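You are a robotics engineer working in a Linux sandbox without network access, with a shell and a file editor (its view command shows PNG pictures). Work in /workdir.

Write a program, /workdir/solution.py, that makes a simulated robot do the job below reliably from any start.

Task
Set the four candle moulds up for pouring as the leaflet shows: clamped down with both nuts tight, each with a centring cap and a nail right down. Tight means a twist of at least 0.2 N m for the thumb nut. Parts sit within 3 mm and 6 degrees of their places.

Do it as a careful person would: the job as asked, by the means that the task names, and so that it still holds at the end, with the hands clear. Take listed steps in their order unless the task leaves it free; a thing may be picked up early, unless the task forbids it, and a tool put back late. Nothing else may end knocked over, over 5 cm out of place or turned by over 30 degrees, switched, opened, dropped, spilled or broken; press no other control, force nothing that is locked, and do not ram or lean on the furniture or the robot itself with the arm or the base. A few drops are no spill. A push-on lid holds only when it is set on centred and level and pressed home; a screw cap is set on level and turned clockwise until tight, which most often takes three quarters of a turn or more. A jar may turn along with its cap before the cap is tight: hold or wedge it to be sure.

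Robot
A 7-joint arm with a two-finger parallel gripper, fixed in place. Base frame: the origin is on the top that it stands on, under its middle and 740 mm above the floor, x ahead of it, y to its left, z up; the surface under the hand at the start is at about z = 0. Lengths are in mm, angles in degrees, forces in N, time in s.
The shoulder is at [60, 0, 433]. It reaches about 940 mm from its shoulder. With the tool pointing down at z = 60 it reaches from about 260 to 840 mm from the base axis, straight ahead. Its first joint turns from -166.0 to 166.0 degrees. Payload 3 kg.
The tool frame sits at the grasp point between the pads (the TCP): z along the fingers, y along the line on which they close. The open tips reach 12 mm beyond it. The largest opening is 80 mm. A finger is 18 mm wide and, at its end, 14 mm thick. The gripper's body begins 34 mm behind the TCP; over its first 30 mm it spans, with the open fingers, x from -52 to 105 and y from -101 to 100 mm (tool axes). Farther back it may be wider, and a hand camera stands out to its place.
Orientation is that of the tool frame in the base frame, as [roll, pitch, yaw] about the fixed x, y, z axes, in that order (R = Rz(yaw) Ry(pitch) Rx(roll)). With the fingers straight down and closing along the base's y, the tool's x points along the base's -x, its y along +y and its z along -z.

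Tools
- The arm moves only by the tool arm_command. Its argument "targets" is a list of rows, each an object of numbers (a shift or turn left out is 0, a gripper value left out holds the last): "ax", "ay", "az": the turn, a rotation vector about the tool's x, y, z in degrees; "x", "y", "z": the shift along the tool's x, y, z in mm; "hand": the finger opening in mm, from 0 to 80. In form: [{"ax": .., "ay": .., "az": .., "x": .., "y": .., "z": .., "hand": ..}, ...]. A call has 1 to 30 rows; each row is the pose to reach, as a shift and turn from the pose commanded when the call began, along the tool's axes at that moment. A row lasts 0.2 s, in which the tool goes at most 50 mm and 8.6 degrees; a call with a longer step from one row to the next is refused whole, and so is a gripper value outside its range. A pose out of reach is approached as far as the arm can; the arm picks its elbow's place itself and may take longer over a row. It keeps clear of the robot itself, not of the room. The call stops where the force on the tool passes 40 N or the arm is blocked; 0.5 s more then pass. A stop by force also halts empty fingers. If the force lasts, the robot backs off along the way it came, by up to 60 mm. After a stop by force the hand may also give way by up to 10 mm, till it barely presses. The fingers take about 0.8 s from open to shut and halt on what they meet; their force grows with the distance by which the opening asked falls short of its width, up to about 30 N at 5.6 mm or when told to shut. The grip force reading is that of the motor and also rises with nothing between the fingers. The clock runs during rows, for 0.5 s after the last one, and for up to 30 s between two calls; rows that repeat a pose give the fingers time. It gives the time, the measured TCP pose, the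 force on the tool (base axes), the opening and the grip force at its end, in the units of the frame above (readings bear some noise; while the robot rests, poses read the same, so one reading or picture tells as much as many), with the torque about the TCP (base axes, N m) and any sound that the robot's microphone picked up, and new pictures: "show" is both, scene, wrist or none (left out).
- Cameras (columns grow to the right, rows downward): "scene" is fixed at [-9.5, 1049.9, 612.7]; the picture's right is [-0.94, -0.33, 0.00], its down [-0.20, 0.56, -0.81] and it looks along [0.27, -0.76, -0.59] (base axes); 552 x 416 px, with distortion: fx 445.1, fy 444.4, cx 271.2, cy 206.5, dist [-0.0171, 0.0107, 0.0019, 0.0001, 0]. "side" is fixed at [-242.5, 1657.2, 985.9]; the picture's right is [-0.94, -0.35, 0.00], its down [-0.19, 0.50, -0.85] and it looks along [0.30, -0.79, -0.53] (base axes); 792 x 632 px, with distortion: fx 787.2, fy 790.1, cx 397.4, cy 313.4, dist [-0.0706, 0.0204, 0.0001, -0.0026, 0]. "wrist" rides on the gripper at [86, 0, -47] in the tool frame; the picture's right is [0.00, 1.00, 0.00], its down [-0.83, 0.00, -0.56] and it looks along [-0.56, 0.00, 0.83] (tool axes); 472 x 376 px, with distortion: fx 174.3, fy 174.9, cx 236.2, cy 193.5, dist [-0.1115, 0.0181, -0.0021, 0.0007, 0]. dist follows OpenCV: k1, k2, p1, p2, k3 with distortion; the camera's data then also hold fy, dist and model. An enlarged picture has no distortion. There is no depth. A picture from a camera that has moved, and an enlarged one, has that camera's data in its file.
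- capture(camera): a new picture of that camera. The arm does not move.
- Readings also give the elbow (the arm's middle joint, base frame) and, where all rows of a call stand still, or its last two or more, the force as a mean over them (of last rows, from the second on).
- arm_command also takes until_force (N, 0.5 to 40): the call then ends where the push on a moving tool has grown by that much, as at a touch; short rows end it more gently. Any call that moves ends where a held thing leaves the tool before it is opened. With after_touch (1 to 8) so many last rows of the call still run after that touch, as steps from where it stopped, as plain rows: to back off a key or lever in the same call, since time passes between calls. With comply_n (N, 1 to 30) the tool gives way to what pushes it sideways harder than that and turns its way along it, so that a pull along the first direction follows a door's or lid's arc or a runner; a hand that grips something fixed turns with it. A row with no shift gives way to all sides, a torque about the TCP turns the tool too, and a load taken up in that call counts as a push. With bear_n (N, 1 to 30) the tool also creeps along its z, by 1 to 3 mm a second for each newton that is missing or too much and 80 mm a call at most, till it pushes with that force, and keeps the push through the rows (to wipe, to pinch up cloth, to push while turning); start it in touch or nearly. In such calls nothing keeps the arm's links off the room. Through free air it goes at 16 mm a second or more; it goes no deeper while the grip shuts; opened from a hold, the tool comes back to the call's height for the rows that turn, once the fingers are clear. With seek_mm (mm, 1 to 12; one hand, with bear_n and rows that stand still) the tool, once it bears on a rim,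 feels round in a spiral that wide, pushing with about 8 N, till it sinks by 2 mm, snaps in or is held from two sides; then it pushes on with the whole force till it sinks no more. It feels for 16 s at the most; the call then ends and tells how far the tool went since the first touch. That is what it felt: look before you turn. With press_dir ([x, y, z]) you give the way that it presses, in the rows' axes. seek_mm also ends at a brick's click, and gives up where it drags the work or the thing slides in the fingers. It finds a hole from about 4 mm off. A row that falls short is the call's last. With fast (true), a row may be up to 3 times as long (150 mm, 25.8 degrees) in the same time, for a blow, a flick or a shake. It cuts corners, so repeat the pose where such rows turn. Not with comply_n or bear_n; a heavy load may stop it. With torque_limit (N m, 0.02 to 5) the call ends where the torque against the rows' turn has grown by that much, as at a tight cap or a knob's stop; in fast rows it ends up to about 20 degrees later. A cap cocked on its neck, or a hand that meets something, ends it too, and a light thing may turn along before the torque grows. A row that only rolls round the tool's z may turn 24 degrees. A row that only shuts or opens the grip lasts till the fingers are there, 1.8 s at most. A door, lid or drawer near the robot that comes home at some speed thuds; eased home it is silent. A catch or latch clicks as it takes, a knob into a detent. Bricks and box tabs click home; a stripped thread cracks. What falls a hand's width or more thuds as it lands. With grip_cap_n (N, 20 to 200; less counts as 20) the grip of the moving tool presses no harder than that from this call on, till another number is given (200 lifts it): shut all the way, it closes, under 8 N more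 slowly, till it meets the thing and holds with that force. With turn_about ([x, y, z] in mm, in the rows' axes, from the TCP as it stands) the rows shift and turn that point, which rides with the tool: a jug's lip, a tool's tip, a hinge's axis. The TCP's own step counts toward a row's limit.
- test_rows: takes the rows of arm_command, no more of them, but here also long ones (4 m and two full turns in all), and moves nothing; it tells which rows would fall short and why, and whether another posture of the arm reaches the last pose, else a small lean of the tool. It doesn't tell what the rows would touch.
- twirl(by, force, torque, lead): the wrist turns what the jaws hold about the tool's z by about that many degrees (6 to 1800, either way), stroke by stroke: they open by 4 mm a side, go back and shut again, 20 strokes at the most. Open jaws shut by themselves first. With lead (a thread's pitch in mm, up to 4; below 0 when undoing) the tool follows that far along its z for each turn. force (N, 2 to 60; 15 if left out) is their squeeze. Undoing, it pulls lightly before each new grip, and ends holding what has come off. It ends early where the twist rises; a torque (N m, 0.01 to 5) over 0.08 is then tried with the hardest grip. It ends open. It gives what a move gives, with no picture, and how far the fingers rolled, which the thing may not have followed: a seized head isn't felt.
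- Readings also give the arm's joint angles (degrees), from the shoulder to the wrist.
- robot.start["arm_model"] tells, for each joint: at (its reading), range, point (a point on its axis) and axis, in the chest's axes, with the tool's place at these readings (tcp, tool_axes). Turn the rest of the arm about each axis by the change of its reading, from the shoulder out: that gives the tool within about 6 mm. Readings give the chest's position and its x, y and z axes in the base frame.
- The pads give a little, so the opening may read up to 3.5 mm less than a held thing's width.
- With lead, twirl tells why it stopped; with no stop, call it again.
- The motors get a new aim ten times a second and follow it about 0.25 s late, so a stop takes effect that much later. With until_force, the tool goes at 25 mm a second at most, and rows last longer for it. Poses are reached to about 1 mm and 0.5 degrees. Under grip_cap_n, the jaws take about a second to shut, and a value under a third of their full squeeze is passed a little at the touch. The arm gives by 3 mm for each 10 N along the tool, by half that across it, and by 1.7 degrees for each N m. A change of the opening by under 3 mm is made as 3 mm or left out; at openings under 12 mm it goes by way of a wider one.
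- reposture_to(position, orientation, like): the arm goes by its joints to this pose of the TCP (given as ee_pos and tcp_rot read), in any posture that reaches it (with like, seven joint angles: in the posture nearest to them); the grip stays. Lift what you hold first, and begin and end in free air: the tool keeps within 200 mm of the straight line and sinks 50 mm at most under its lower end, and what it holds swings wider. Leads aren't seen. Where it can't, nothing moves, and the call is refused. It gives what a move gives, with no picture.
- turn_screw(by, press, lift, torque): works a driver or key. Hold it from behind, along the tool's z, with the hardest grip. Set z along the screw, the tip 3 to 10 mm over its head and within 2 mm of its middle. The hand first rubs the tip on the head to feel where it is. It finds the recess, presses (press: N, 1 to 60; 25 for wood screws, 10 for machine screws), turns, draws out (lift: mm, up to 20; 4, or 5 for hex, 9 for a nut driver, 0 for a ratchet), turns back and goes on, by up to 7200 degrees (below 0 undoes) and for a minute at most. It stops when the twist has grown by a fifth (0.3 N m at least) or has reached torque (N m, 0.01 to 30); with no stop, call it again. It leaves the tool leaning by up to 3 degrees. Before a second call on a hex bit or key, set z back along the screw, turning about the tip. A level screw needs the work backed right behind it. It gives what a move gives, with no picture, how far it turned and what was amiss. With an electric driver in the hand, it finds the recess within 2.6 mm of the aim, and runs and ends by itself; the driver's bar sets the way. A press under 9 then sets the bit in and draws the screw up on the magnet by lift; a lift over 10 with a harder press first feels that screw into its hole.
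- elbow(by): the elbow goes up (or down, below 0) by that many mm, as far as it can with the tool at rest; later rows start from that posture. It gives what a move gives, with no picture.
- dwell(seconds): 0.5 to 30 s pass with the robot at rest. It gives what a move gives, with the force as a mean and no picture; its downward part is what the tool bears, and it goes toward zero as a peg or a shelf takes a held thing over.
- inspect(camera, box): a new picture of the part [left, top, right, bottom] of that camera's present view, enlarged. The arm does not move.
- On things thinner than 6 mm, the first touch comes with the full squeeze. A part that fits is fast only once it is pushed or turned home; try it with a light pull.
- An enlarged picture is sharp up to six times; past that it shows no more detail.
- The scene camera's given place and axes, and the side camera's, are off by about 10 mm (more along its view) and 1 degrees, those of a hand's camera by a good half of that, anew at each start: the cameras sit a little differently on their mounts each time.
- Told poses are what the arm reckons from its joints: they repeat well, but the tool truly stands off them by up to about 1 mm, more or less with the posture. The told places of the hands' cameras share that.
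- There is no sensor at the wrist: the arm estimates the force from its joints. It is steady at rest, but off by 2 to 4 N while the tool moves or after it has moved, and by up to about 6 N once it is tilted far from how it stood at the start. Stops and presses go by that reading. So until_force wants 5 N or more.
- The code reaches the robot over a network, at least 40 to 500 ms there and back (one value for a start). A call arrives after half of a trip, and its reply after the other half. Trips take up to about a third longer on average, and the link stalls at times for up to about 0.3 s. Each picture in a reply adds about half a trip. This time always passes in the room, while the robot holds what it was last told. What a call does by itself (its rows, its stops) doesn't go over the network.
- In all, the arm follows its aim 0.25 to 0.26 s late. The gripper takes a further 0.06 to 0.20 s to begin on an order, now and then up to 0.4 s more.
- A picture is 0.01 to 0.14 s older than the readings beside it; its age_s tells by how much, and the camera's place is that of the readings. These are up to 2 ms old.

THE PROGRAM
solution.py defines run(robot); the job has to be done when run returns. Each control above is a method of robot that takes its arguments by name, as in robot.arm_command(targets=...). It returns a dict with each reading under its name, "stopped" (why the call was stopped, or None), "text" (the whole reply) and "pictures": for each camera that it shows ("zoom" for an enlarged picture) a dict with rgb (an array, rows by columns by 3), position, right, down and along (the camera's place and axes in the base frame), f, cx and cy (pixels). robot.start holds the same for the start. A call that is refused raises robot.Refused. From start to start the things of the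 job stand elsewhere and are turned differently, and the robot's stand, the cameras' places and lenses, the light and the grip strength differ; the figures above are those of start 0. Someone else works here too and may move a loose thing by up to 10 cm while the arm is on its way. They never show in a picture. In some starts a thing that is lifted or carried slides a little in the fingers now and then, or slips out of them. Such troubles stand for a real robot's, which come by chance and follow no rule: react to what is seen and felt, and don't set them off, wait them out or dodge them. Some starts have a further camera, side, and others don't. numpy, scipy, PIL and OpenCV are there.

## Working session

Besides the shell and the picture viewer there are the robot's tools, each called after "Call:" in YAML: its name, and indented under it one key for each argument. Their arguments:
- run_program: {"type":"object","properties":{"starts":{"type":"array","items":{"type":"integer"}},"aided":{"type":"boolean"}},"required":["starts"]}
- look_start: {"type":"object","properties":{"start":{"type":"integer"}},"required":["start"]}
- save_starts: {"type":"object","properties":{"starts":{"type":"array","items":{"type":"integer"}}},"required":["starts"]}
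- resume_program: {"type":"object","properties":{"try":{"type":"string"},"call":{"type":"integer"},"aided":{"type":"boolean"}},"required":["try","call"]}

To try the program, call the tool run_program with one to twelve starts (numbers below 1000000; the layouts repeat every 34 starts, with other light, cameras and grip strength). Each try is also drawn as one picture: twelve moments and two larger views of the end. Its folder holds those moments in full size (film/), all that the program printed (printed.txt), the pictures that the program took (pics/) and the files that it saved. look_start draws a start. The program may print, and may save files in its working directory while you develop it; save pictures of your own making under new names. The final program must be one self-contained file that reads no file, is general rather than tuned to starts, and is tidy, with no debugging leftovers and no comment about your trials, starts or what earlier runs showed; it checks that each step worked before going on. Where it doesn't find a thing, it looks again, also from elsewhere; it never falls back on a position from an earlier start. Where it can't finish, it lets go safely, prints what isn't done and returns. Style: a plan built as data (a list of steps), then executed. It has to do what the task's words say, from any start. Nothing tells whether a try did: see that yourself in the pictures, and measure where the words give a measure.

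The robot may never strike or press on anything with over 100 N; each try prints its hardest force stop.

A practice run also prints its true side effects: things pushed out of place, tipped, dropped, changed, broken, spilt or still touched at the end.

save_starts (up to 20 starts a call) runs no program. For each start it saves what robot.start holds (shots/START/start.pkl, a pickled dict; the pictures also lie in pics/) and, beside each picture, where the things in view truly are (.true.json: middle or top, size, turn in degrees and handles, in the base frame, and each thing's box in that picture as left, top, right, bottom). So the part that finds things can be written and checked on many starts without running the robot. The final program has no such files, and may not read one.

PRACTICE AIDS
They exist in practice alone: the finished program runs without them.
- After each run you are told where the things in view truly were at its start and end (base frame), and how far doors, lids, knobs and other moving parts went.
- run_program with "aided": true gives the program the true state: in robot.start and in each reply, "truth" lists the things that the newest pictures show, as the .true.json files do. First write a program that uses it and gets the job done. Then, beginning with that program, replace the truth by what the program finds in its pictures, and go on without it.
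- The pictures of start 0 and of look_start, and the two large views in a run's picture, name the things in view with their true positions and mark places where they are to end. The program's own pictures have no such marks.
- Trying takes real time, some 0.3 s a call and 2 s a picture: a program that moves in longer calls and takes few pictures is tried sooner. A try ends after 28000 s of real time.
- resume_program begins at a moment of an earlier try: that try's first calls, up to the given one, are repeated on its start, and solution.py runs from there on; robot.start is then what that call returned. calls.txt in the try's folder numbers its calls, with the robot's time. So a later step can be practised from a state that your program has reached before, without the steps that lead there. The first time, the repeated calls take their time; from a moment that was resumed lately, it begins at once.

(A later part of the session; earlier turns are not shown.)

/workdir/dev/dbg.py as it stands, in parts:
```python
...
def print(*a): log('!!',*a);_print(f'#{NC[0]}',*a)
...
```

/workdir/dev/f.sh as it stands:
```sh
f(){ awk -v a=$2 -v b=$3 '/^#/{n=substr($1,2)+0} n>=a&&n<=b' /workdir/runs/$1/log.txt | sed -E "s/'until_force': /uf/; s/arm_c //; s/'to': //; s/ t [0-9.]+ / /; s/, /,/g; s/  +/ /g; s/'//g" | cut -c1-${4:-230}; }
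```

Call:
run_program:
  starts: [273,276,277,279,280,281,282,286,290,291,292,293]

```text
start 273: the program ran to its end; ended at 1631 s after 658 calls; force stops 0; side effects: none; picture: runs/030_start273/film.png
truly, at the start (base frame, mm): cooling plate middle [436.0, 89.0, 43.0], turned -133.0 degrees; single mould middle [356.0, -90.0, 43.0], turned -140.0 degrees; centring cap middle [296.0, -17.0, 21.0], turned -140.0 degrees; long nail middle [688.0, 298.0, 59.0], turned -136.0 degrees; single mould middle [293.0, -143.0, 43.0], turned -140.0 degrees; centring cap middle [232.0, -70.0, 21.0], turned -140.0 degrees; long nail middle [656.0, 266.0, 59.0], turned -136.0 degrees; single mould middle [417.0, -163.0, 43.0], turned -140.0 degrees; centring cap middle [169.0, -122.0, 21.0], turned -140.0 degrees; long nail middle [624.0, 235.0, 59.0], turned -136.0 degrees; single mould middle [354.0, -216.0, 43.0], turned -140.0 degrees; centring cap middle [230.0, -195.0, 21.0], turned -140.0 degrees; long nail middle [592.0, 203.0, 59.0], turned -136.0 degrees; clamp plate middle [715.0, 173.0, 25.0], turned -136.0 degrees; thumb nut middle [633.0, 353.0, 17.0], turned 2.0 degrees; thumb nut middle [528.0, 243.0, 17.0], turned -143.0 degrees
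truly, at the end (base frame, mm): cooling plate middle [435.0, 89.0, 43.0], turned -133.0 degrees; single mould middle [434.0, 142.0, 44.0], turned -141.0 degrees; centring cap middle [438.0, 36.0, 82.0], turned -134.0 degrees; long nail middle [384.0, 88.0, 64.0], turned -172.0 degrees; single mould middle [488.0, 90.0, 44.0], turned -105.0 degrees; centring cap middle [434.0, 142.0, 83.0], turned -133.0 degrees; long nail middle [438.0, 36.0, 64.0], turned 176.0 degrees; single mould middle [384.0, 88.0, 44.0], turned -83.0 degrees; centring cap middle [488.0, 90.0, 83.0], turned -131.0 degrees; long nail middle [433.0, 142.0, 64.0], turned -111.0 degrees; single mould middle [437.0, 37.0, 44.0], turned -79.0 degrees; centring cap middle [384.0, 88.0, 83.0], turned -134.0 degrees; long nail middle [488.0, 90.0, 64.0], turned -155.0 degrees; clamp plate middle [436.0, 88.0, 78.0], turned -133.0 degrees; thumb nut middle [373.0, 24.0, 76.0], turned -39.0 degrees; thumb nut middle [497.0, 154.0, 76.0], turned -113.0 degrees
#81 fit mould 3: the mould has left the fingers
#658 The moulds are ready for pouring.

start 276: the program ran to its end; ended at 1667 s after 665 calls; force stops 0; side effects: none; picture: runs/030_start276/film.png
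truly, at the start (base frame, mm): cooling plate middle [242.0, 352.0, 43.0], turned -83.0 degrees; single mould middle [305.0, 184.0, 43.0], turned -91.0 degrees; centring cap middle [210.0, 186.0, 21.0], turned -91.0 degrees; long nail middle [272.0, 678.0, 59.0], turned -88.0 degrees; single mould middle [304.0, 102.0, 43.0], turned -91.0 degrees; centring cap middle [209.0, 104.0, 21.0], turned -91.0 degrees; long nail middle [273.0, 633.0, 59.0], turned -88.0 degrees; single mould middle [400.0, 183.0, 43.0], turned -91.0 degrees; centring cap middle [207.0, 22.0, 21.0], turned -91.0 degrees; long nail middle [275.0, 588.0, 59.0], turned -88.0 degrees; single mould middle [399.0, 101.0, 43.0], turned -91.0 degrees; centring cap middle [302.0, 20.0, 21.0], turned -91.0 degrees; long nail middle [276.0, 543.0, 59.0], turned -88.0 degrees; clamp plate middle [382.0, 613.0, 25.0], turned -88.0 degrees; thumb nut middle [211.0, 643.0, 17.0], turned -88.0 degrees; thumb nut middle [213.0, 563.0, 17.0], turned -88.0 degrees
truly, at the end (base frame, mm): cooling plate middle [243.0, 352.0, 43.0], turned -83.0 degrees; single mould middle [202.0, 384.0, 44.0], turned -73.0 degrees; centring cap middle [212.0, 311.0, 83.0], turned -84.0 degrees; long nail middle [212.0, 310.0, 64.0], turned -136.0 degrees; single mould middle [275.0, 393.0, 44.0], turned -83.0 degrees; centring cap middle [202.0, 385.0, 83.0], turned -84.0 degrees; long nail middle [285.0, 320.0, 64.0], turned -75.0 degrees; single mould middle [211.0, 311.0, 44.0], turned -42.0 degrees; centring cap middle [276.0, 393.0, 83.0], turned -83.0 degrees; long nail middle [202.0, 385.0, 64.0], turned -106.0 degrees; single mould middle [285.0, 320.0, 44.0], turned -71.0 degrees; centring cap middle [285.0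, 320.0, 82.0], turned -84.0 degrees; long nail middle [276.0, 393.0, 64.0], turned -106.0 degrees; clamp plate middle [244.0, 352.0, 78.0], turned -83.0 degrees; thumb nut middle [254.0, 262.0, 76.0], turned 163.0 degrees; thumb nut middle [232.0, 441.0, 76.0], turned -79.0 degrees
#100 fit mould 4: the mould has left the fingers
#665 The moulds are ready for pouring.

start 277: the program ran to its end; ended at 1671 s after 677 calls; force stops 0; side effects: none; picture: runs/030_start277/film.png
truly, at the start (base frame, mm): cooling plate middle [424.0, 76.0, 43.0], turned -134.0 degrees; single mould middle [343.0, -78.0, 43.0], turned -1.0 degrees; centring cap middle [284.0, -27.0, 21.0], turned -135.0 degrees; long nail middle [681.0, 294.0, 59.0], turned -133.0 degrees; single mould middle [293.0, -152.0, 43.0], turned -135.0 degrees; centring cap middle [226.0, -85.0, 21.0], turned -135.0 degrees; long nail middle [650.0, 261.0, 59.0], turned -133.0 degrees; single mould middle [419.0, -161.0, 43.0], turned -135.0 degrees; centring cap middle [168.0, -143.0, 21.0], turned -135.0 degrees; long nail middle [620.0, 228.0, 59.0], turned -133.0 degrees; single mould middle [361.0, -219.0, 43.0], turned -135.0 degrees; centring cap middle [235.0, -210.0, 21.0], turned -135.0 degrees; long nail middle [589.0, 194.0, 59.0], turned -133.0 degrees; clamp plate middle [714.0, 171.0, 25.0], turned -133.0 degrees; thumb nut middle [642.0, 330.0, 17.0], turned 138.0 degrees; thumb nut middle [530.0, 230.0, 17.0], turned 106.0 degrees
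truly, at the end (base frame, mm): cooling plate middle [424.0, 83.0, 43.0], turned -133.0 degrees; single mould middle [423.0, 136.0, 44.0], turned 48.0 degrees; centring cap middle [426.0, 32.0, 83.0], turned -133.0 degrees; long nail middle [371.0, 82.0, 64.0], turned -171.0 degrees; single mould middle [477.0, 85.0, 44.0], turned -88.0 degrees; centring cap middle [423.0, 136.0, 83.0], turned -132.0 degrees; long nail middle [426.0, 32.0, 64.0], turned 159.0 degrees; single mould middle [372.0, 82.0, 44.0], turned -89.0 degrees; centring cap middle [477.0, 85.0, 83.0], turned -133.0 degrees; long nail middle [423.0, 136.0, 64.0], turned -172.0 degrees; single mould middle [426.0, 31.0, 44.0], turned -73.0 degrees; centring cap middle [372.0, 82.0, 83.0], turned -135.0 degrees; long nail middle [477.0, 85.0, 64.0], turned -156.0 degrees; clamp plate middle [424.0, 83.0, 78.0], turned -133.0 degrees; thumb nut middle [362.0, 18.0, 76.0], turned 52.0 degrees; thumb nut middle [486.0, 149.0, 76.0], turned 76.0 degrees
#484 fit cap 1: the fingers didn't close on the cap
#500 fit cap 1: the cap isn't where it was
#677 The moulds are ready for pouring.

start 279: the program ran to its end; ended at 1425 s after 650 calls; force stops 1, the hardest at 40 N; side effects: none; picture: runs/030_start279/film.png
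truly, at the start (base frame, mm): cooling plate middle [244.0, 265.0, 43.0], turned -84.0 degrees; single mould middle [310.0, 85.0, 43.0], turned -95.0 degrees; centring cap middle [215.0, 93.0, 21.0], turned -95.0 degrees; long nail middle [273.0, 594.0, 59.0], turned -87.0 degrees; single mould middle [303.0, 4.0, 43.0], turned -95.0 degrees; centring cap middle [209.0, 11.0, 21.0], turned -95.0 degrees; long nail middle [275.0, 549.0, 59.0], turned -87.0 degrees; single mould middle [405.0, 78.0, 43.0], turned -95.0 degrees; centring cap middle [202.0, -71.0, 21.0], turned -95.0 degrees; long nail middle [278.0, 504.0, 59.0], turned -87.0 degrees; single mould middle [398.0, -4.0, 43.0], turned -95.0 degrees; centring cap middle [334.0, -73.0, 21.0], turned -175.0 degrees; long nail middle [280.0, 459.0, 59.0], turned -87.0 degrees; clamp plate middle [384.0, 531.0, 25.0], turned -87.0 degrees; thumb nut middle [224.0, 597.0, 17.0], turned -136.0 degrees; thumb nut middle [193.0, 428.0, 17.0], turned -84.0 degrees
truly, at the end (base frame, mm): cooling plate middle [244.0, 264.0, 43.0], turned -84.0 degrees; single mould middle [204.0, 298.0, 44.0], turned -55.0 degrees; centring cap middle [211.0, 225.0, 83.0], turned -85.0 degrees; long nail middle [211.0, 225.0, 64.0], turned -40.0 degrees; single mould middle [277.0, 305.0, 44.0], turned -42.0 degrees; centring cap middle [278.0, 305.0, 82.0], turned -84.0 degrees; long nail middle [285.0, 232.0, 64.0], turned -141.0 degrees; single mould middle [211.0, 224.0, 44.0], turned -44.0 degrees; centring cap middle [204.0, 299.0, 83.0], turned -85.0 degrees; long nail middle [204.0, 298.0, 64.0], turned -108.0 degrees; single mould middle [285.0, 231.0, 44.0], turned -61.0 degrees; centring cap middle [285.0, 232.0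, 82.0], turned -84.0 degrees; long nail middle [278.0, 305.0, 64.0], turned -90.0 degrees; clamp plate middle [244.0, 264.0, 78.0], turned -85.0 degrees; thumb nut middle [253.0, 175.0, 76.0], turned 102.0 degrees; thumb nut middle [235.0, 354.0, 76.0], turned -107.0 degrees
#650 The moulds are ready for pouring.

start 280: the program ran to its end; ended at 1602 s after 664 calls; force stops 1, the hardest at 50 N; side effects: none; picture: runs/030_start280/film.png
truly, at the start (base frame, mm): cooling plate middle [243.0, 304.0, 43.0], turned -88.0 degrees; single mould middle [315.0, 132.0, 43.0], turned -90.0 degrees; centring cap middle [220.0, 132.0, 21.0], turned -90.0 degrees; long nail middle [274.0, 638.0, 59.0], turned -90.0 degrees; single mould middle [315.0, 50.0, 43.0], turned -90.0 degrees; centring cap middle [220.0, 50.0, 21.0], turned -90.0 degrees; long nail middle [274.0, 593.0, 59.0], turned -90.0 degrees; single mould middle [428.0, 149.0, 43.0], turned -33.0 degrees; centring cap middle [220.0, -32.0, 21.0], turned -90.0 degrees; long nail middle [274.0, 548.0, 59.0], turned -90.0 degrees; single mould middle [410.0, 50.0, 43.0], turned -90.0 degrees; centring cap middle [315.0, -32.0, 21.0], turned -90.0 degrees; long nail middle [274.0, 503.0, 59.0], turned -90.0 degrees; clamp plate middle [382.0, 570.0, 25.0], turned -90.0 degrees; thumb nut middle [206.0, 646.0, 17.0], turned -122.0 degrees; thumb nut middle [165.0, 475.0, 13.0], turned 84.0 degrees
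truly, at the end (base frame, mm): cooling plate middle [239.0, 316.0, 43.0], turned -86.0 degrees; single mould middle [200.0, 350.0, 44.0], turned -39.0 degrees; centring cap middle [278.0, 282.0, 82.0], turned -85.0 degrees; long nail middle [205.0, 276.0, 64.0], turned -34.0 degrees; single mould middle [274.0, 355.0, 44.0], turned -42.0 degrees; centring cap middle [200.0, 350.0, 83.0], turned -85.0 degrees; long nail middle [278.0, 282.0, 64.0], turned -156.0 degrees; single mould middle [205.0, 277.0, 44.0], turned 28.0 degrees; centring cap middle [274.0, 355.0, 83.0], turned -86.0 degrees; long nail middle [200.0, 350.0, 64.0], turned -64.0 degrees; single mould middle [279.0, 281.0, 44.0], turned -86.0 degrees; centring cap middle [205.0, 276.0, 82.0], turned -84.0 degrees; long nail middle [274.0, 355.0, 64.0], turned -111.0 degrees; clamp plate middle [240.0, 315.0, 78.0], turned -86.0 degrees; thumb nut middle [245.0, 226.0, 76.0], turned 44.0 degrees; thumb nut middle [233.0, 406.0, 76.0], turned 71.0 degrees
#137 clear nuts from the plate's side: the nut isn't seen where it was let go
#664 The moulds are ready for pouring.

start 281: the program ran to its end; ended at 1475 s after 618 calls; force stops 0; side effects: none; picture: runs/030_start281/film.png
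truly, at the start (base frame, mm): cooling plate middle [260.0, 210.0, 43.0], turned -90.0 degrees; single mould middle [321.0, 39.0, 43.0], turned -93.0 degrees; centring cap middle [226.0, 45.0, 21.0], turned -93.0 degrees; long nail middle [277.0, 545.0, 59.0], turned -92.0 degrees; single mould middle [316.0, -43.0, 43.0], turned -93.0 degrees; centring cap middle [221.0, -37.0, 21.0], turned -93.0 degrees; long nail middle [275.0, 500.0, 59.0], turned -92.0 degrees; single mould middle [415.0, 33.0, 43.0], turned -93.0 degrees; centring cap middle [216.0, -119.0, 21.0], turned -93.0 degrees; long nail middle [274.0, 455.0, 59.0], turned -92.0 degrees; single mould middle [411.0, -49.0, 43.0], turned -93.0 degrees; centring cap middle [311.0, -125.0, 21.0], turned -93.0 degrees; long nail middle [272.0, 410.0, 59.0], turned -92.0 degrees; clamp plate middle [382.0, 474.0, 25.0], turned -92.0 degrees; thumb nut middle [221.0, 543.0, 17.0], turned -8.0 degrees; thumb nut middle [211.0, 434.0, 17.0], turned -92.0 degrees
truly, at the end (base frame, mm): cooling plate middle [260.0, 210.0, 43.0], turned -89.0 degrees; single mould middle [223.0, 247.0, 44.0], turned -63.0 degrees; centring cap middle [223.0, 247.0, 83.0], turned 90.0 degrees; long nail middle [223.0, 173.0, 64.0], turned -14.0 degrees; single mould middle [297.0, 248.0, 44.0], turned -46.0 degrees; centring cap middle [296.0, 248.0, 83.0], turned -89.0 degrees; long nail middle [297.0, 174.0, 64.0], turned -80.0 degrees; single mould middle [223.0, 173.0, 44.0], turned -74.0 degrees; centring cap middle [297.0, 174.0, 82.0], turned -89.0 degrees; long nail middle [223.0, 247.0, 64.0], turned -61.0 degrees; single mould middle [297.0, 174.0, 44.0], turned -80.0 degrees; centring cap middle [223.0, 173.0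, 83.0], turned -89.0 degrees; long nail middle [296.0, 248.0, 64.0], turned -97.0 degrees; clamp plate middle [260.0, 211.0, 78.0], turned -90.0 degrees; thumb nut middle [261.0, 120.0, 76.0], turned -154.0 degrees; thumb nut middle [259.0, 300.0, 76.0], turned -145.0 degrees
#618 The moulds are ready for pouring.

start 282: the program ran to its end; ended at 2007 s after 804 calls; force stops 0; side effects: none; picture: runs/030_start282/film.png
truly, at the start (base frame, mm): cooling plate middle [252.0, 272.0, 43.0], turned -88.0 degrees; single mould middle [341.0, 83.0, 43.0], turned 179.0 degrees; centring cap middle [226.0, 76.0, 21.0], turned -94.0 degrees; long nail middle [274.0, 588.0, 59.0], turned -90.0 degrees; single mould middle [314.0, -13.0, 43.0], turned -94.0 degrees; centring cap middle [220.0, -6.0, 21.0], turned -94.0 degrees; long nail middle [274.0, 543.0, 59.0], turned -90.0 degrees; single mould middle [415.0, 61.0, 43.0], turned -94.0 degrees; centring cap middle [213.0, -88.0, 21.0], turned -94.0 degrees; long nail middle [274.0, 498.0, 59.0], turned -90.0 degrees; single mould middle [409.0, -21.0, 43.0], turned -94.0 degrees; centring cap middle [327.0, -88.0, 21.0], turned 77.0 degrees; long nail middle [274.0, 453.0, 59.0], turned -90.0 degrees; clamp plate middle [382.0, 520.0, 25.0], turned -90.0 degrees; thumb nut middle [181.0, 568.0, 17.0], turned 63.0 degrees; thumb nut middle [212.0, 475.0, 17.0], turned -90.0 degrees
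truly, at the end (base frame, mm): cooling plate middle [245.0, 277.0, 43.0], turned -85.0 degrees; single mould middle [205.0, 310.0, 44.0], turned -164.0 degrees; centring cap middle [285.0, 244.0, 82.0], turned -86.0 degrees; long nail middle [211.0, 237.0, 64.0], turned -39.0 degrees; single mould middle [278.0, 317.0, 44.0], turned -40.0 degrees; centring cap middle [278.0, 318.0, 83.0], turned -85.0 degrees; long nail middle [285.0, 243.0, 64.0], turned -91.0 degrees; single mould middle [212.0, 237.0, 44.0], turned -30.0 degrees; centring cap middle [205.0, 311.0, 83.0], turned -84.0 degrees; long nail middle [205.0, 311.0, 64.0], turned -122.0 degrees; single mould middle [285.0, 244.0, 44.0], turned -25.0 degrees; centring cap middle [212.0, 237.0, 83.0], turned 95.0 degrees; long nail middle [278.0, 317.0, 64.0], turned -123.0 degrees; clamp plate middle [246.0, 277.0, 78.0], turned -85.0 degrees; thumb nut middle [237.0, 367.0, 76.0], turned -65.0 degrees; thumb nut middle [254.0, 187.0, 76.0], turned 121.0 degrees
#172 fit nut 1: the nut has left the fingers
#218 fit nut 2: the nut has left the fingers
#242 fit nut 2: the nut has left the fingers
#275 fit nut 2: the nut isn't seen where it was let go
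#804 The moulds are ready for pouring.

start 286: the program ran to its end; ended at 1471 s after 636 calls; force stops 0; side effects: none; picture: runs/030_start286/film.png
truly, at the start (base frame, mm): cooling plate middle [264.0, -195.0, 43.0], turned 173.0 degrees; single mould middle [82.0, -264.0, 43.0], turned 177.0 degrees; centring cap middle [86.0, -169.0, 21.0], turned 177.0 degrees; long nail middle [588.0, -224.0, 59.0], turned -180.0 degrees; single mould middle [0.0, -260.0, 43.0], turned 177.0 degrees; centring cap middle [4.0, -165.0, 21.0], turned 177.0 degrees; long nail middle [543.0, -224.0, 59.0], turned -180.0 degrees; single mould middle [77.0, -359.0, 43.0], turned 177.0 degrees; centring cap middle [-78.0, -162.0, 21.0], turned 177.0 degrees; long nail middle [498.0, -224.0, 59.0], turned -180.0 degrees; single mould middle [-4.0, -355.0, 43.0], turned 177.0 degrees; centring cap middle [-82.0, -257.0, 21.0], turned 177.0 degrees; long nail middle [453.0, -224.0, 59.0], turned -180.0 degrees; clamp plate middle [520.0, -332.0, 25.0], turned 180.0 degrees; thumb nut middle [577.0, -179.0, 17.0], turned -44.0 degrees; thumb nut middle [471.0, -131.0, 17.0], turned -80.0 degrees
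truly, at the end (base frame, mm): cooling plate middle [263.0, -198.0, 43.0], turned 174.0 degrees; single mould middle [296.0, -238.0, 44.0], turned 172.0 degrees; centring cap middle [229.0, -157.0, 83.0], turned 175.0 degrees; long nail middle [229.0, -158.0, 64.0], turned -123.0 degrees; single mould middle [303.0, -165.0, 44.0], turned -116.0 degrees; centring cap middle [295.0, -238.0, 83.0], turned 174.0 degrees; long nail middle [222.0, -230.0, 64.0], turned -155.0 degrees; single mould middle [222.0, -231.0, 44.0], turned -176.0 degrees; centring cap middle [304.0, -165.0, 83.0], turned 174.0 degrees; long nail middle [303.0, -165.0, 64.0], turned -145.0 degrees; single mould middle [230.0, -157.0, 44.0], turned -99.0 degrees; centring cap middle [222.0, -231.0, 83.0], turned 175.0 degrees; long nail middle [295.0, -238.0, 64.0], turned -168.0 degrees; clamp plate middle [263.0, -197.0, 78.0], turned -6.0 degrees; thumb nut middle [352.0, -207.0, 76.0], turned -117.0 degrees; thumb nut middle [173.0, -189.0, 76.0], turned -171.0 degrees
#636 The moulds are ready for pouring.

start 290: the program ran to its end; ended at 1514 s after 665 calls; force stops 0; side effects: none; picture: runs/030_start290/film.png
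truly, at the start (base frame, mm): cooling plate middle [239.0, 264.0, 43.0], turned -82.0 degrees; single mould middle [315.0, 90.0, 43.0], turned -161.0 degrees; centring cap middle [218.0, 76.0, 21.0], turned -89.0 degrees; long nail middle [274.0, 588.0, 59.0], turned -90.0 degrees; single mould middle [315.0, -4.0, 43.0], turned -89.0 degrees; centring cap middle [220.0, -6.0, 21.0], turned -89.0 degrees; long nail middle [274.0, 543.0, 59.0], turned -90.0 degrees; single mould middle [408.0, 81.0, 43.0], turned -89.0 degrees; centring cap middle [222.0, -88.0, 21.0], turned -89.0 degrees; long nail middle [274.0, 498.0, 59.0], turned -90.0 degrees; single mould middle [410.0, -1.0, 43.0], turned -89.0 degrees; centring cap middle [317.0, -86.0, 21.0], turned -89.0 degrees; long nail middle [274.0, 453.0, 59.0], turned -90.0 degrees; clamp plate middle [382.0, 520.0, 25.0], turned -90.0 degrees; thumb nut middle [172.0, 590.0, 12.0], turned 79.0 degrees; thumb nut middle [195.0, 470.0, 17.0], turned 111.0 degrees
truly, at the end (base frame, mm): cooling plate middle [240.0, 263.0, 43.0], turned -83.0 degrees; single mould middle [198.0, 295.0, 44.0], turned -151.0 degrees; centring cap middle [198.0, 295.0, 83.0], turned -83.0 degrees; long nail middle [207.0, 221.0, 64.0], turned -38.0 degrees; single mould middle [271.0, 305.0, 44.0], turned -21.0 degrees; centring cap middle [271.0, 305.0, 82.0], turned -84.0 degrees; long nail middle [282.0, 232.0, 64.0], turned -75.0 degrees; single mould middle [208.0, 222.0, 44.0], turned -64.0 degrees; centring cap middle [282.0, 232.0, 83.0], turned -82.0 degrees; long nail middle [198.0, 295.0, 64.0], turned -74.0 degrees; single mould middle [281.0, 231.0, 44.0], turned 16.0 degrees; centring cap middle [207.0, 221.0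, 83.0], turned -83.0 degrees; long nail middle [271.0, 305.0, 64.0], turned -119.0 degrees; clamp plate middle [239.0, 264.0, 78.0], turned -83.0 degrees; thumb nut middle [228.0, 353.0, 76.0], turned -18.0 degrees; thumb nut middle [251.0, 174.0, 76.0], turned 72.0 degrees
#72 fit mould 2: the fingers didn't close on the mould
#88 fit mould 2: the mould isn't where it was
#665 The moulds are ready for pouring.

start 291: the program ran to its end; ended at 1410 s after 625 calls; force stops 0; side effects: none; picture: runs/030_start291/film.png
truly, at the start (base frame, mm): cooling plate middle [260.0, 260.0, 43.0], turned -90.0 degrees; single mould middle [322.0, 94.0, 43.0], turned -60.0 degrees; centring cap middle [220.0, 82.0, 21.0], turned -90.0 degrees; long nail middle [274.0, 588.0, 59.0], turned -90.0 degrees; single mould middle [315.0, 0.0, 43.0], turned -90.0 degrees; centring cap middle [220.0, 0.0, 21.0], turned -90.0 degrees; long nail middle [274.0, 543.0, 59.0], turned -90.0 degrees; single mould middle [410.0, 82.0, 43.0], turned -90.0 degrees; centring cap middle [220.0, -82.0, 21.0], turned -90.0 degrees; long nail middle [274.0, 498.0, 59.0], turned -90.0 degrees; single mould middle [410.0, 0.0, 43.0], turned -90.0 degrees; centring cap middle [315.0, -82.0, 21.0], turned -90.0 degrees; long nail middle [274.0, 453.0, 59.0], turned -90.0 degrees; clamp plate middle [382.0, 520.0, 25.0], turned -90.0 degrees; thumb nut middle [229.0, 563.0, 17.0], turned 177.0 degrees; thumb nut middle [223.0, 473.0, 17.0], turned 146.0 degrees
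truly, at the end (base frame, mm): cooling plate middle [260.0, 260.0, 43.0], turned -90.0 degrees; single mould middle [222.0, 297.0, 44.0], turned -32.0 degrees; centring cap middle [223.0, 298.0, 83.0], turned 91.0 degrees; long nail middle [223.0, 223.0, 64.0], turned -30.0 degrees; single mould middle [297.0, 297.0, 44.0], turned -30.0 degrees; centring cap middle [296.0, 297.0, 82.0], turned -89.0 degrees; long nail middle [296.0, 223.0, 64.0], turned -145.0 degrees; single mould middle [223.0, 223.0, 44.0], turned -47.0 degrees; centring cap middle [297.0, 224.0, 83.0], turned -91.0 degrees; long nail middle [222.0, 298.0, 64.0], turned -83.0 degrees; single mould middle [297.0, 223.0, 44.0], turned -45.0 degrees; centring cap middle [223.0, 223.0, 83.0], turned -89.0 degrees; long nail middle [296.0, 297.0, 64.0], turned -113.0 degrees; clamp plate middle [260.0, 260.0, 78.0], turned -90.0 degrees; thumb nut middle [260.0, 170.0, 76.0], turned -21.0 degrees; thumb nut middle [259.0, 350.0, 76.0], turned 68.0 degrees
#625 The moulds are ready for pouring.

start 292: the program ran to its end; ended at 1501 s after 706 calls; force stops 0; side effects: none; picture: runs/030_start292/film.png
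truly, at the start (base frame, mm): cooling plate middle [394.0, -16.0, 43.0], turned -129.0 degrees; single mould middle [271.0, -139.0, 43.0], turned -88.0 degrees; centring cap middle [218.0, -83.0, 21.0], turned -140.0 degrees; long nail middle [611.0, 216.0, 59.0], turned -134.0 degrees; single mould middle [216.0, -208.0, 43.0], turned -140.0 degrees; centring cap middle [155.0, -135.0, 21.0], turned -140.0 degrees; long nail middle [580.0, 184.0, 59.0], turned -134.0 degrees; single mould middle [356.0, -229.0, 43.0], turned -70.0 degrees; centring cap middle [92.0, -188.0, 21.0], turned -140.0 degrees; long nail middle [548.0, 152.0, 59.0], turned -134.0 degrees; single mould middle [276.0, -281.0, 43.0], turned -140.0 degrees; centring cap middle [153.0, -261.0, 21.0], turned -140.0 degrees; long nail middle [517.0, 120.0, 59.0], turned -134.0 degrees; clamp plate middle [640.0, 92.0, 25.0], turned -134.0 degrees; thumb nut middle [556.0, 284.0, 17.0], turned -60.0 degrees; thumb nut middle [423.0, 186.0, 13.0], turned -136.0 degrees
truly, at the end (base frame, mm): cooling plate middle [393.0, -16.0, 43.0], turned -129.0 degrees; single mould middle [445.0, -10.0, 44.0], turned -41.0 degrees; centring cap middle [398.0, -68.0, 82.0], turned 50.0 degrees; long nail middle [342.0, -21.0, 64.0], turned -81.0 degrees; single mould middle [398.0, -68.0, 44.0], turned -116.0 degrees; centring cap middle [445.0, -10.0, 82.0], turned -129.0 degrees; long nail middle [388.0, 36.0, 64.0], turned 179.0 degrees; single mould middle [341.0, -21.0, 44.0], turned -62.0 degrees; centring cap middle [388.0, 37.0, 82.0], turned -129.0 degrees; long nail middle [398.0, -68.0, 64.0], turned -121.0 degrees; single mould middle [387.0, 37.0, 44.0], turned -122.0 degrees; centring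 cap middle [341.0, -21.0, 83.0], turned -129.0 degrees; long nail middle [446.0, -10.0, 64.0], turned -136.0 degrees; clamp plate middle [393.0, -16.0, 78.0], turned -129.0 degrees; thumb nut middle [336.0, -85.0, 76.0], turned -88.0 degrees; thumb nut middle [450.0, 54.0, 76.0], turned 120.0 degrees
#580 fit cap 4: the cap isn't seen where it was let go
#706 The moulds are ready for pouring.

start 293: the program ran to its end; ended at 1633 s after 671 calls; force stops 0; side effects: none; picture: runs/030_start293/film.png
truly, at the start (base frame, mm): cooling plate middle [257.0, 261.0, 43.0], turned -89.0 degrees; single mould middle [286.0, 90.0, 43.0], turned 7.0 degrees; centring cap middle [187.0, 76.0, 21.0], turned -90.0 degrees; long nail middle [276.0, 601.0, 59.0], turned -89.0 degrees; single mould middle [282.0, -6.0, 43.0], turned -90.0 degrees; centring cap middle [187.0, -6.0, 21.0], turned -90.0 degrees; long nail middle [277.0, 556.0, 59.0], turned -89.0 degrees; single mould middle [377.0, 76.0, 43.0], turned -90.0 degrees; centring cap middle [187.0, -88.0, 21.0], turned -90.0 degrees; long nail middle [278.0, 511.0, 59.0], turned -89.0 degrees; single mould middle [377.0, -6.0, 43.0], turned -90.0 degrees; centring cap middle [282.0, -88.0, 21.0], turned -90.0 degrees; long nail middle [279.0, 466.0, 59.0], turned -89.0 degrees; clamp plate middle [425.0, 571.0, 25.0], turned -178.0 degrees; thumb nut middle [167.0, 590.0, 13.0], turned -89.0 degrees; thumb nut middle [199.0, 469.0, 17.0], turned -128.0 degrees
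truly, at the end (base frame, mm): cooling plate middle [255.0, 260.0, 43.0], turned -90.0 degrees; single mould middle [218.0, 298.0, 44.0], turned 65.0 degrees; centring cap middle [218.0, 224.0, 83.0], turned -92.0 degrees; long nail middle [218.0, 224.0, 64.0], turned -31.0 degrees; single mould middle [291.0, 297.0, 44.0], turned -73.0 degrees; centring cap middle [291.0, 298.0, 83.0], turned -94.0 degrees; long nail middle [292.0, 224.0, 64.0], turned -83.0 degrees; single mould middle [218.0, 224.0, 44.0], turned -77.0 degrees; centring cap middle [219.0, 298.0, 83.0], turned -91.0 degrees; long nail middle [219.0, 298.0, 64.0], turned -127.0 degrees; single mould middle [292.0, 223.0, 44.0], turned -60.0 degrees; centring cap middle [292.0, 224.0, 82.0], turned -90.0 degrees; long nail middle [291.0, 297.0, 64.0], turned -98.0 degrees; clamp plate middle [255.0, 261.0, 78.0], turned -91.0 degrees; thumb nut middle [255.0, 350.0, 76.0], turned 23.0 degrees; thumb nut middle [254.0, 170.0, 76.0], turned 59.0 degrees
#561 fit cap 4: the arm fell short on its way down
#671 The moulds are ready for pouring.
```

```bash
cd /workdir; . dev/f.sh; grep -n -i "40 N\|passed\|blocked\|robot's body\|REFUSED\|thud\|crack" runs/030_*/log.txt | cut -c1-330
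```

```text
runs/030_start276/log.txt:110:#99 arm_c {'to': [31, 0, -115, 0, 0, 0]} t 243.9 [303.5, 102.3, 196.3] F [0.0, -0.7, -0.2] w 19.2 0.0 [38, -9, -18, 171, -1, 33, 11]  stopped in row 6: the held thing left the tool ['heard: thud']
runs/030_start277/log.txt:577:#540 REFUSED reposture_to it found no way there; nothing moved [   9.17    5.69    5.44  168.67   86.31    0.52 -117.  ]
runs/030_start279/log.txt:55:#54 arm_c {'until_force': 7, 'to': [-5, 0, 18, 0, 0, 0]} t 100.4 [211.7, 225.5, 77.0] F [0.6, 0.6, -0.4] w 44.2 36.5 [40, 24, 7, 161, -39, 12, 21]  stopped in row 13: the force on the tool passed its limit at 40 N (the readings are from after the stop) 
runs/030_start280/log.txt:353:#322 arm_c {'torque_limit': 0.3, 'to': [-5, 0, 0, 0, 0, 109]} t 796.7 [246.2, 215.7, 90.0] F [0.0, 2.3, -0.3] w 24.3 30.6 [55, 24, -10, 169, -20, -13, -78] [-0.15, -0.18, -0.05] stopped in row 16: the force on the tool passed its limit at 50 N (the readings are from after the stop) 
runs/030_start282/log.txt:207:#172 arm_c {'to': [46, 1, -110, 0, 0, 0]} t 389.6 [180.3, 569.4, 144.1] F [0.8, -0.5, 0.8] w 0.0 17.4 [90, 40, -9, 105, -12, 53, -36]  stopped in row 6: the held thing left the tool ['heard: thud']
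runs/030_start282/log.txt:254:#218 arm_c {'to': [-51, 1, -108, 0, 0, 0]} t 516.0 [185.7, 614.4, 145.0] F [2.0, 0.2, 1.2] w 0.0 17.2 [115, 44, -33, 119, 4, 9, 56]  stopped in row 6: the held thing left the tool ['heard: thud']
runs/030_start282/log.txt:274:#242 arm_c {'to': [-51, 2, -108, 0, 0, 0]} t 604.1 [187.9, 605.2, 144.3] F [0.5, 1.3, -0.8] w 0.0 17.7 [112, 42, -32, 122, -6, 6, 63]  stopped in row 6: the held thing left the tool ['heard: thud']
runs/030_start292/log.txt:608:#554 REFUSED reposture_to it found no way there; nothing moved [ 22.61  11.21 -25.34 162.61  32.99   8.79 -25.  ]
runs/030_start293/log.txt:618:#561 arm_c {'until_force': 9, 'to': [46, 1, 96, 0, 1, 0]} t 1361.9 [188.3, -5.8, 124.7] F [0.4, 0.6, 0.1] w 27.8 0.1 [-26, 34, 32, 156, 143, -26, 43]   ["out of reach, approached as far as the arm can: row 5 (row 5: the arm would meet the robot's body; short by 6.0 mm and 0.0 degrees)"]
```

```bash
cd /workdir && for s in 277 280 282; do echo; echo "#### $s"; grep -E "^==|sight_assembly" runs/030_start$s/log.txt | python3 -c "
import sys,re
last=None;step=''
for l in sys.stdin:
    if l.startswith('=='):step=l.split('[')[0];continue
    v=re.findall(r'\[([^\]]*)\]',l);p=[float(x) for x in v[1].split()]
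    if last and (abs(p[0]-last[0])+abs(p[1]-last[1])>2.5):print(step,l.strip()[:150])
    last=p
"; done
```

```text
#### 277
== run nut 2 down #168  sight_assembly #270 0.68 n467 [ 1.8  3.7 -1.1  0.   0.   1.1] [424.5  82.4  -1.1   0.    0.   47.9]

#### 280
== run nut 2 down #209  sight_assembly #248 0.63 n457 [ 1.8  2.1 -0.9  0.   0.   0.8] [241.7 305.9  -0.9   0.    0.   93. ]
== run nut 1 down #302  sight_assembly #327 0.76 n205 [ 4.3  6.2 -0.7  0.   0.  -1.2] [236.2 312.6  -0.7   0.    0.   93. ]
== run nut 1 down #302  sight_assembly #361 0.57 n306 [ 1.9 -3.5  0.6  0.   0.   1. ] [238.1 314.6   0.6   0.    0.   93.9]

#### 282
== run nut 2 down #311  sight_assembly #359 0.63 n518 [ 2.   5.2 -0.4  0.   0.   1.5] [248.1 275.1  -0.4   0.    0.   94.3]
== run nut 2 down #311  sight_assembly #411 0.58 n473 [ 1.5  2.7 -0.1  0.   0.   1. ] [246.5 276.8  -0.1   0.    0.   95.7]
== run nut 1 down #435  sight_assembly #472 0.62 n210 [ 1.3 -1.2 -0.8  0.   0.   1.8] [245.2 278.7  -0.8   0.    0.   97.4]
```

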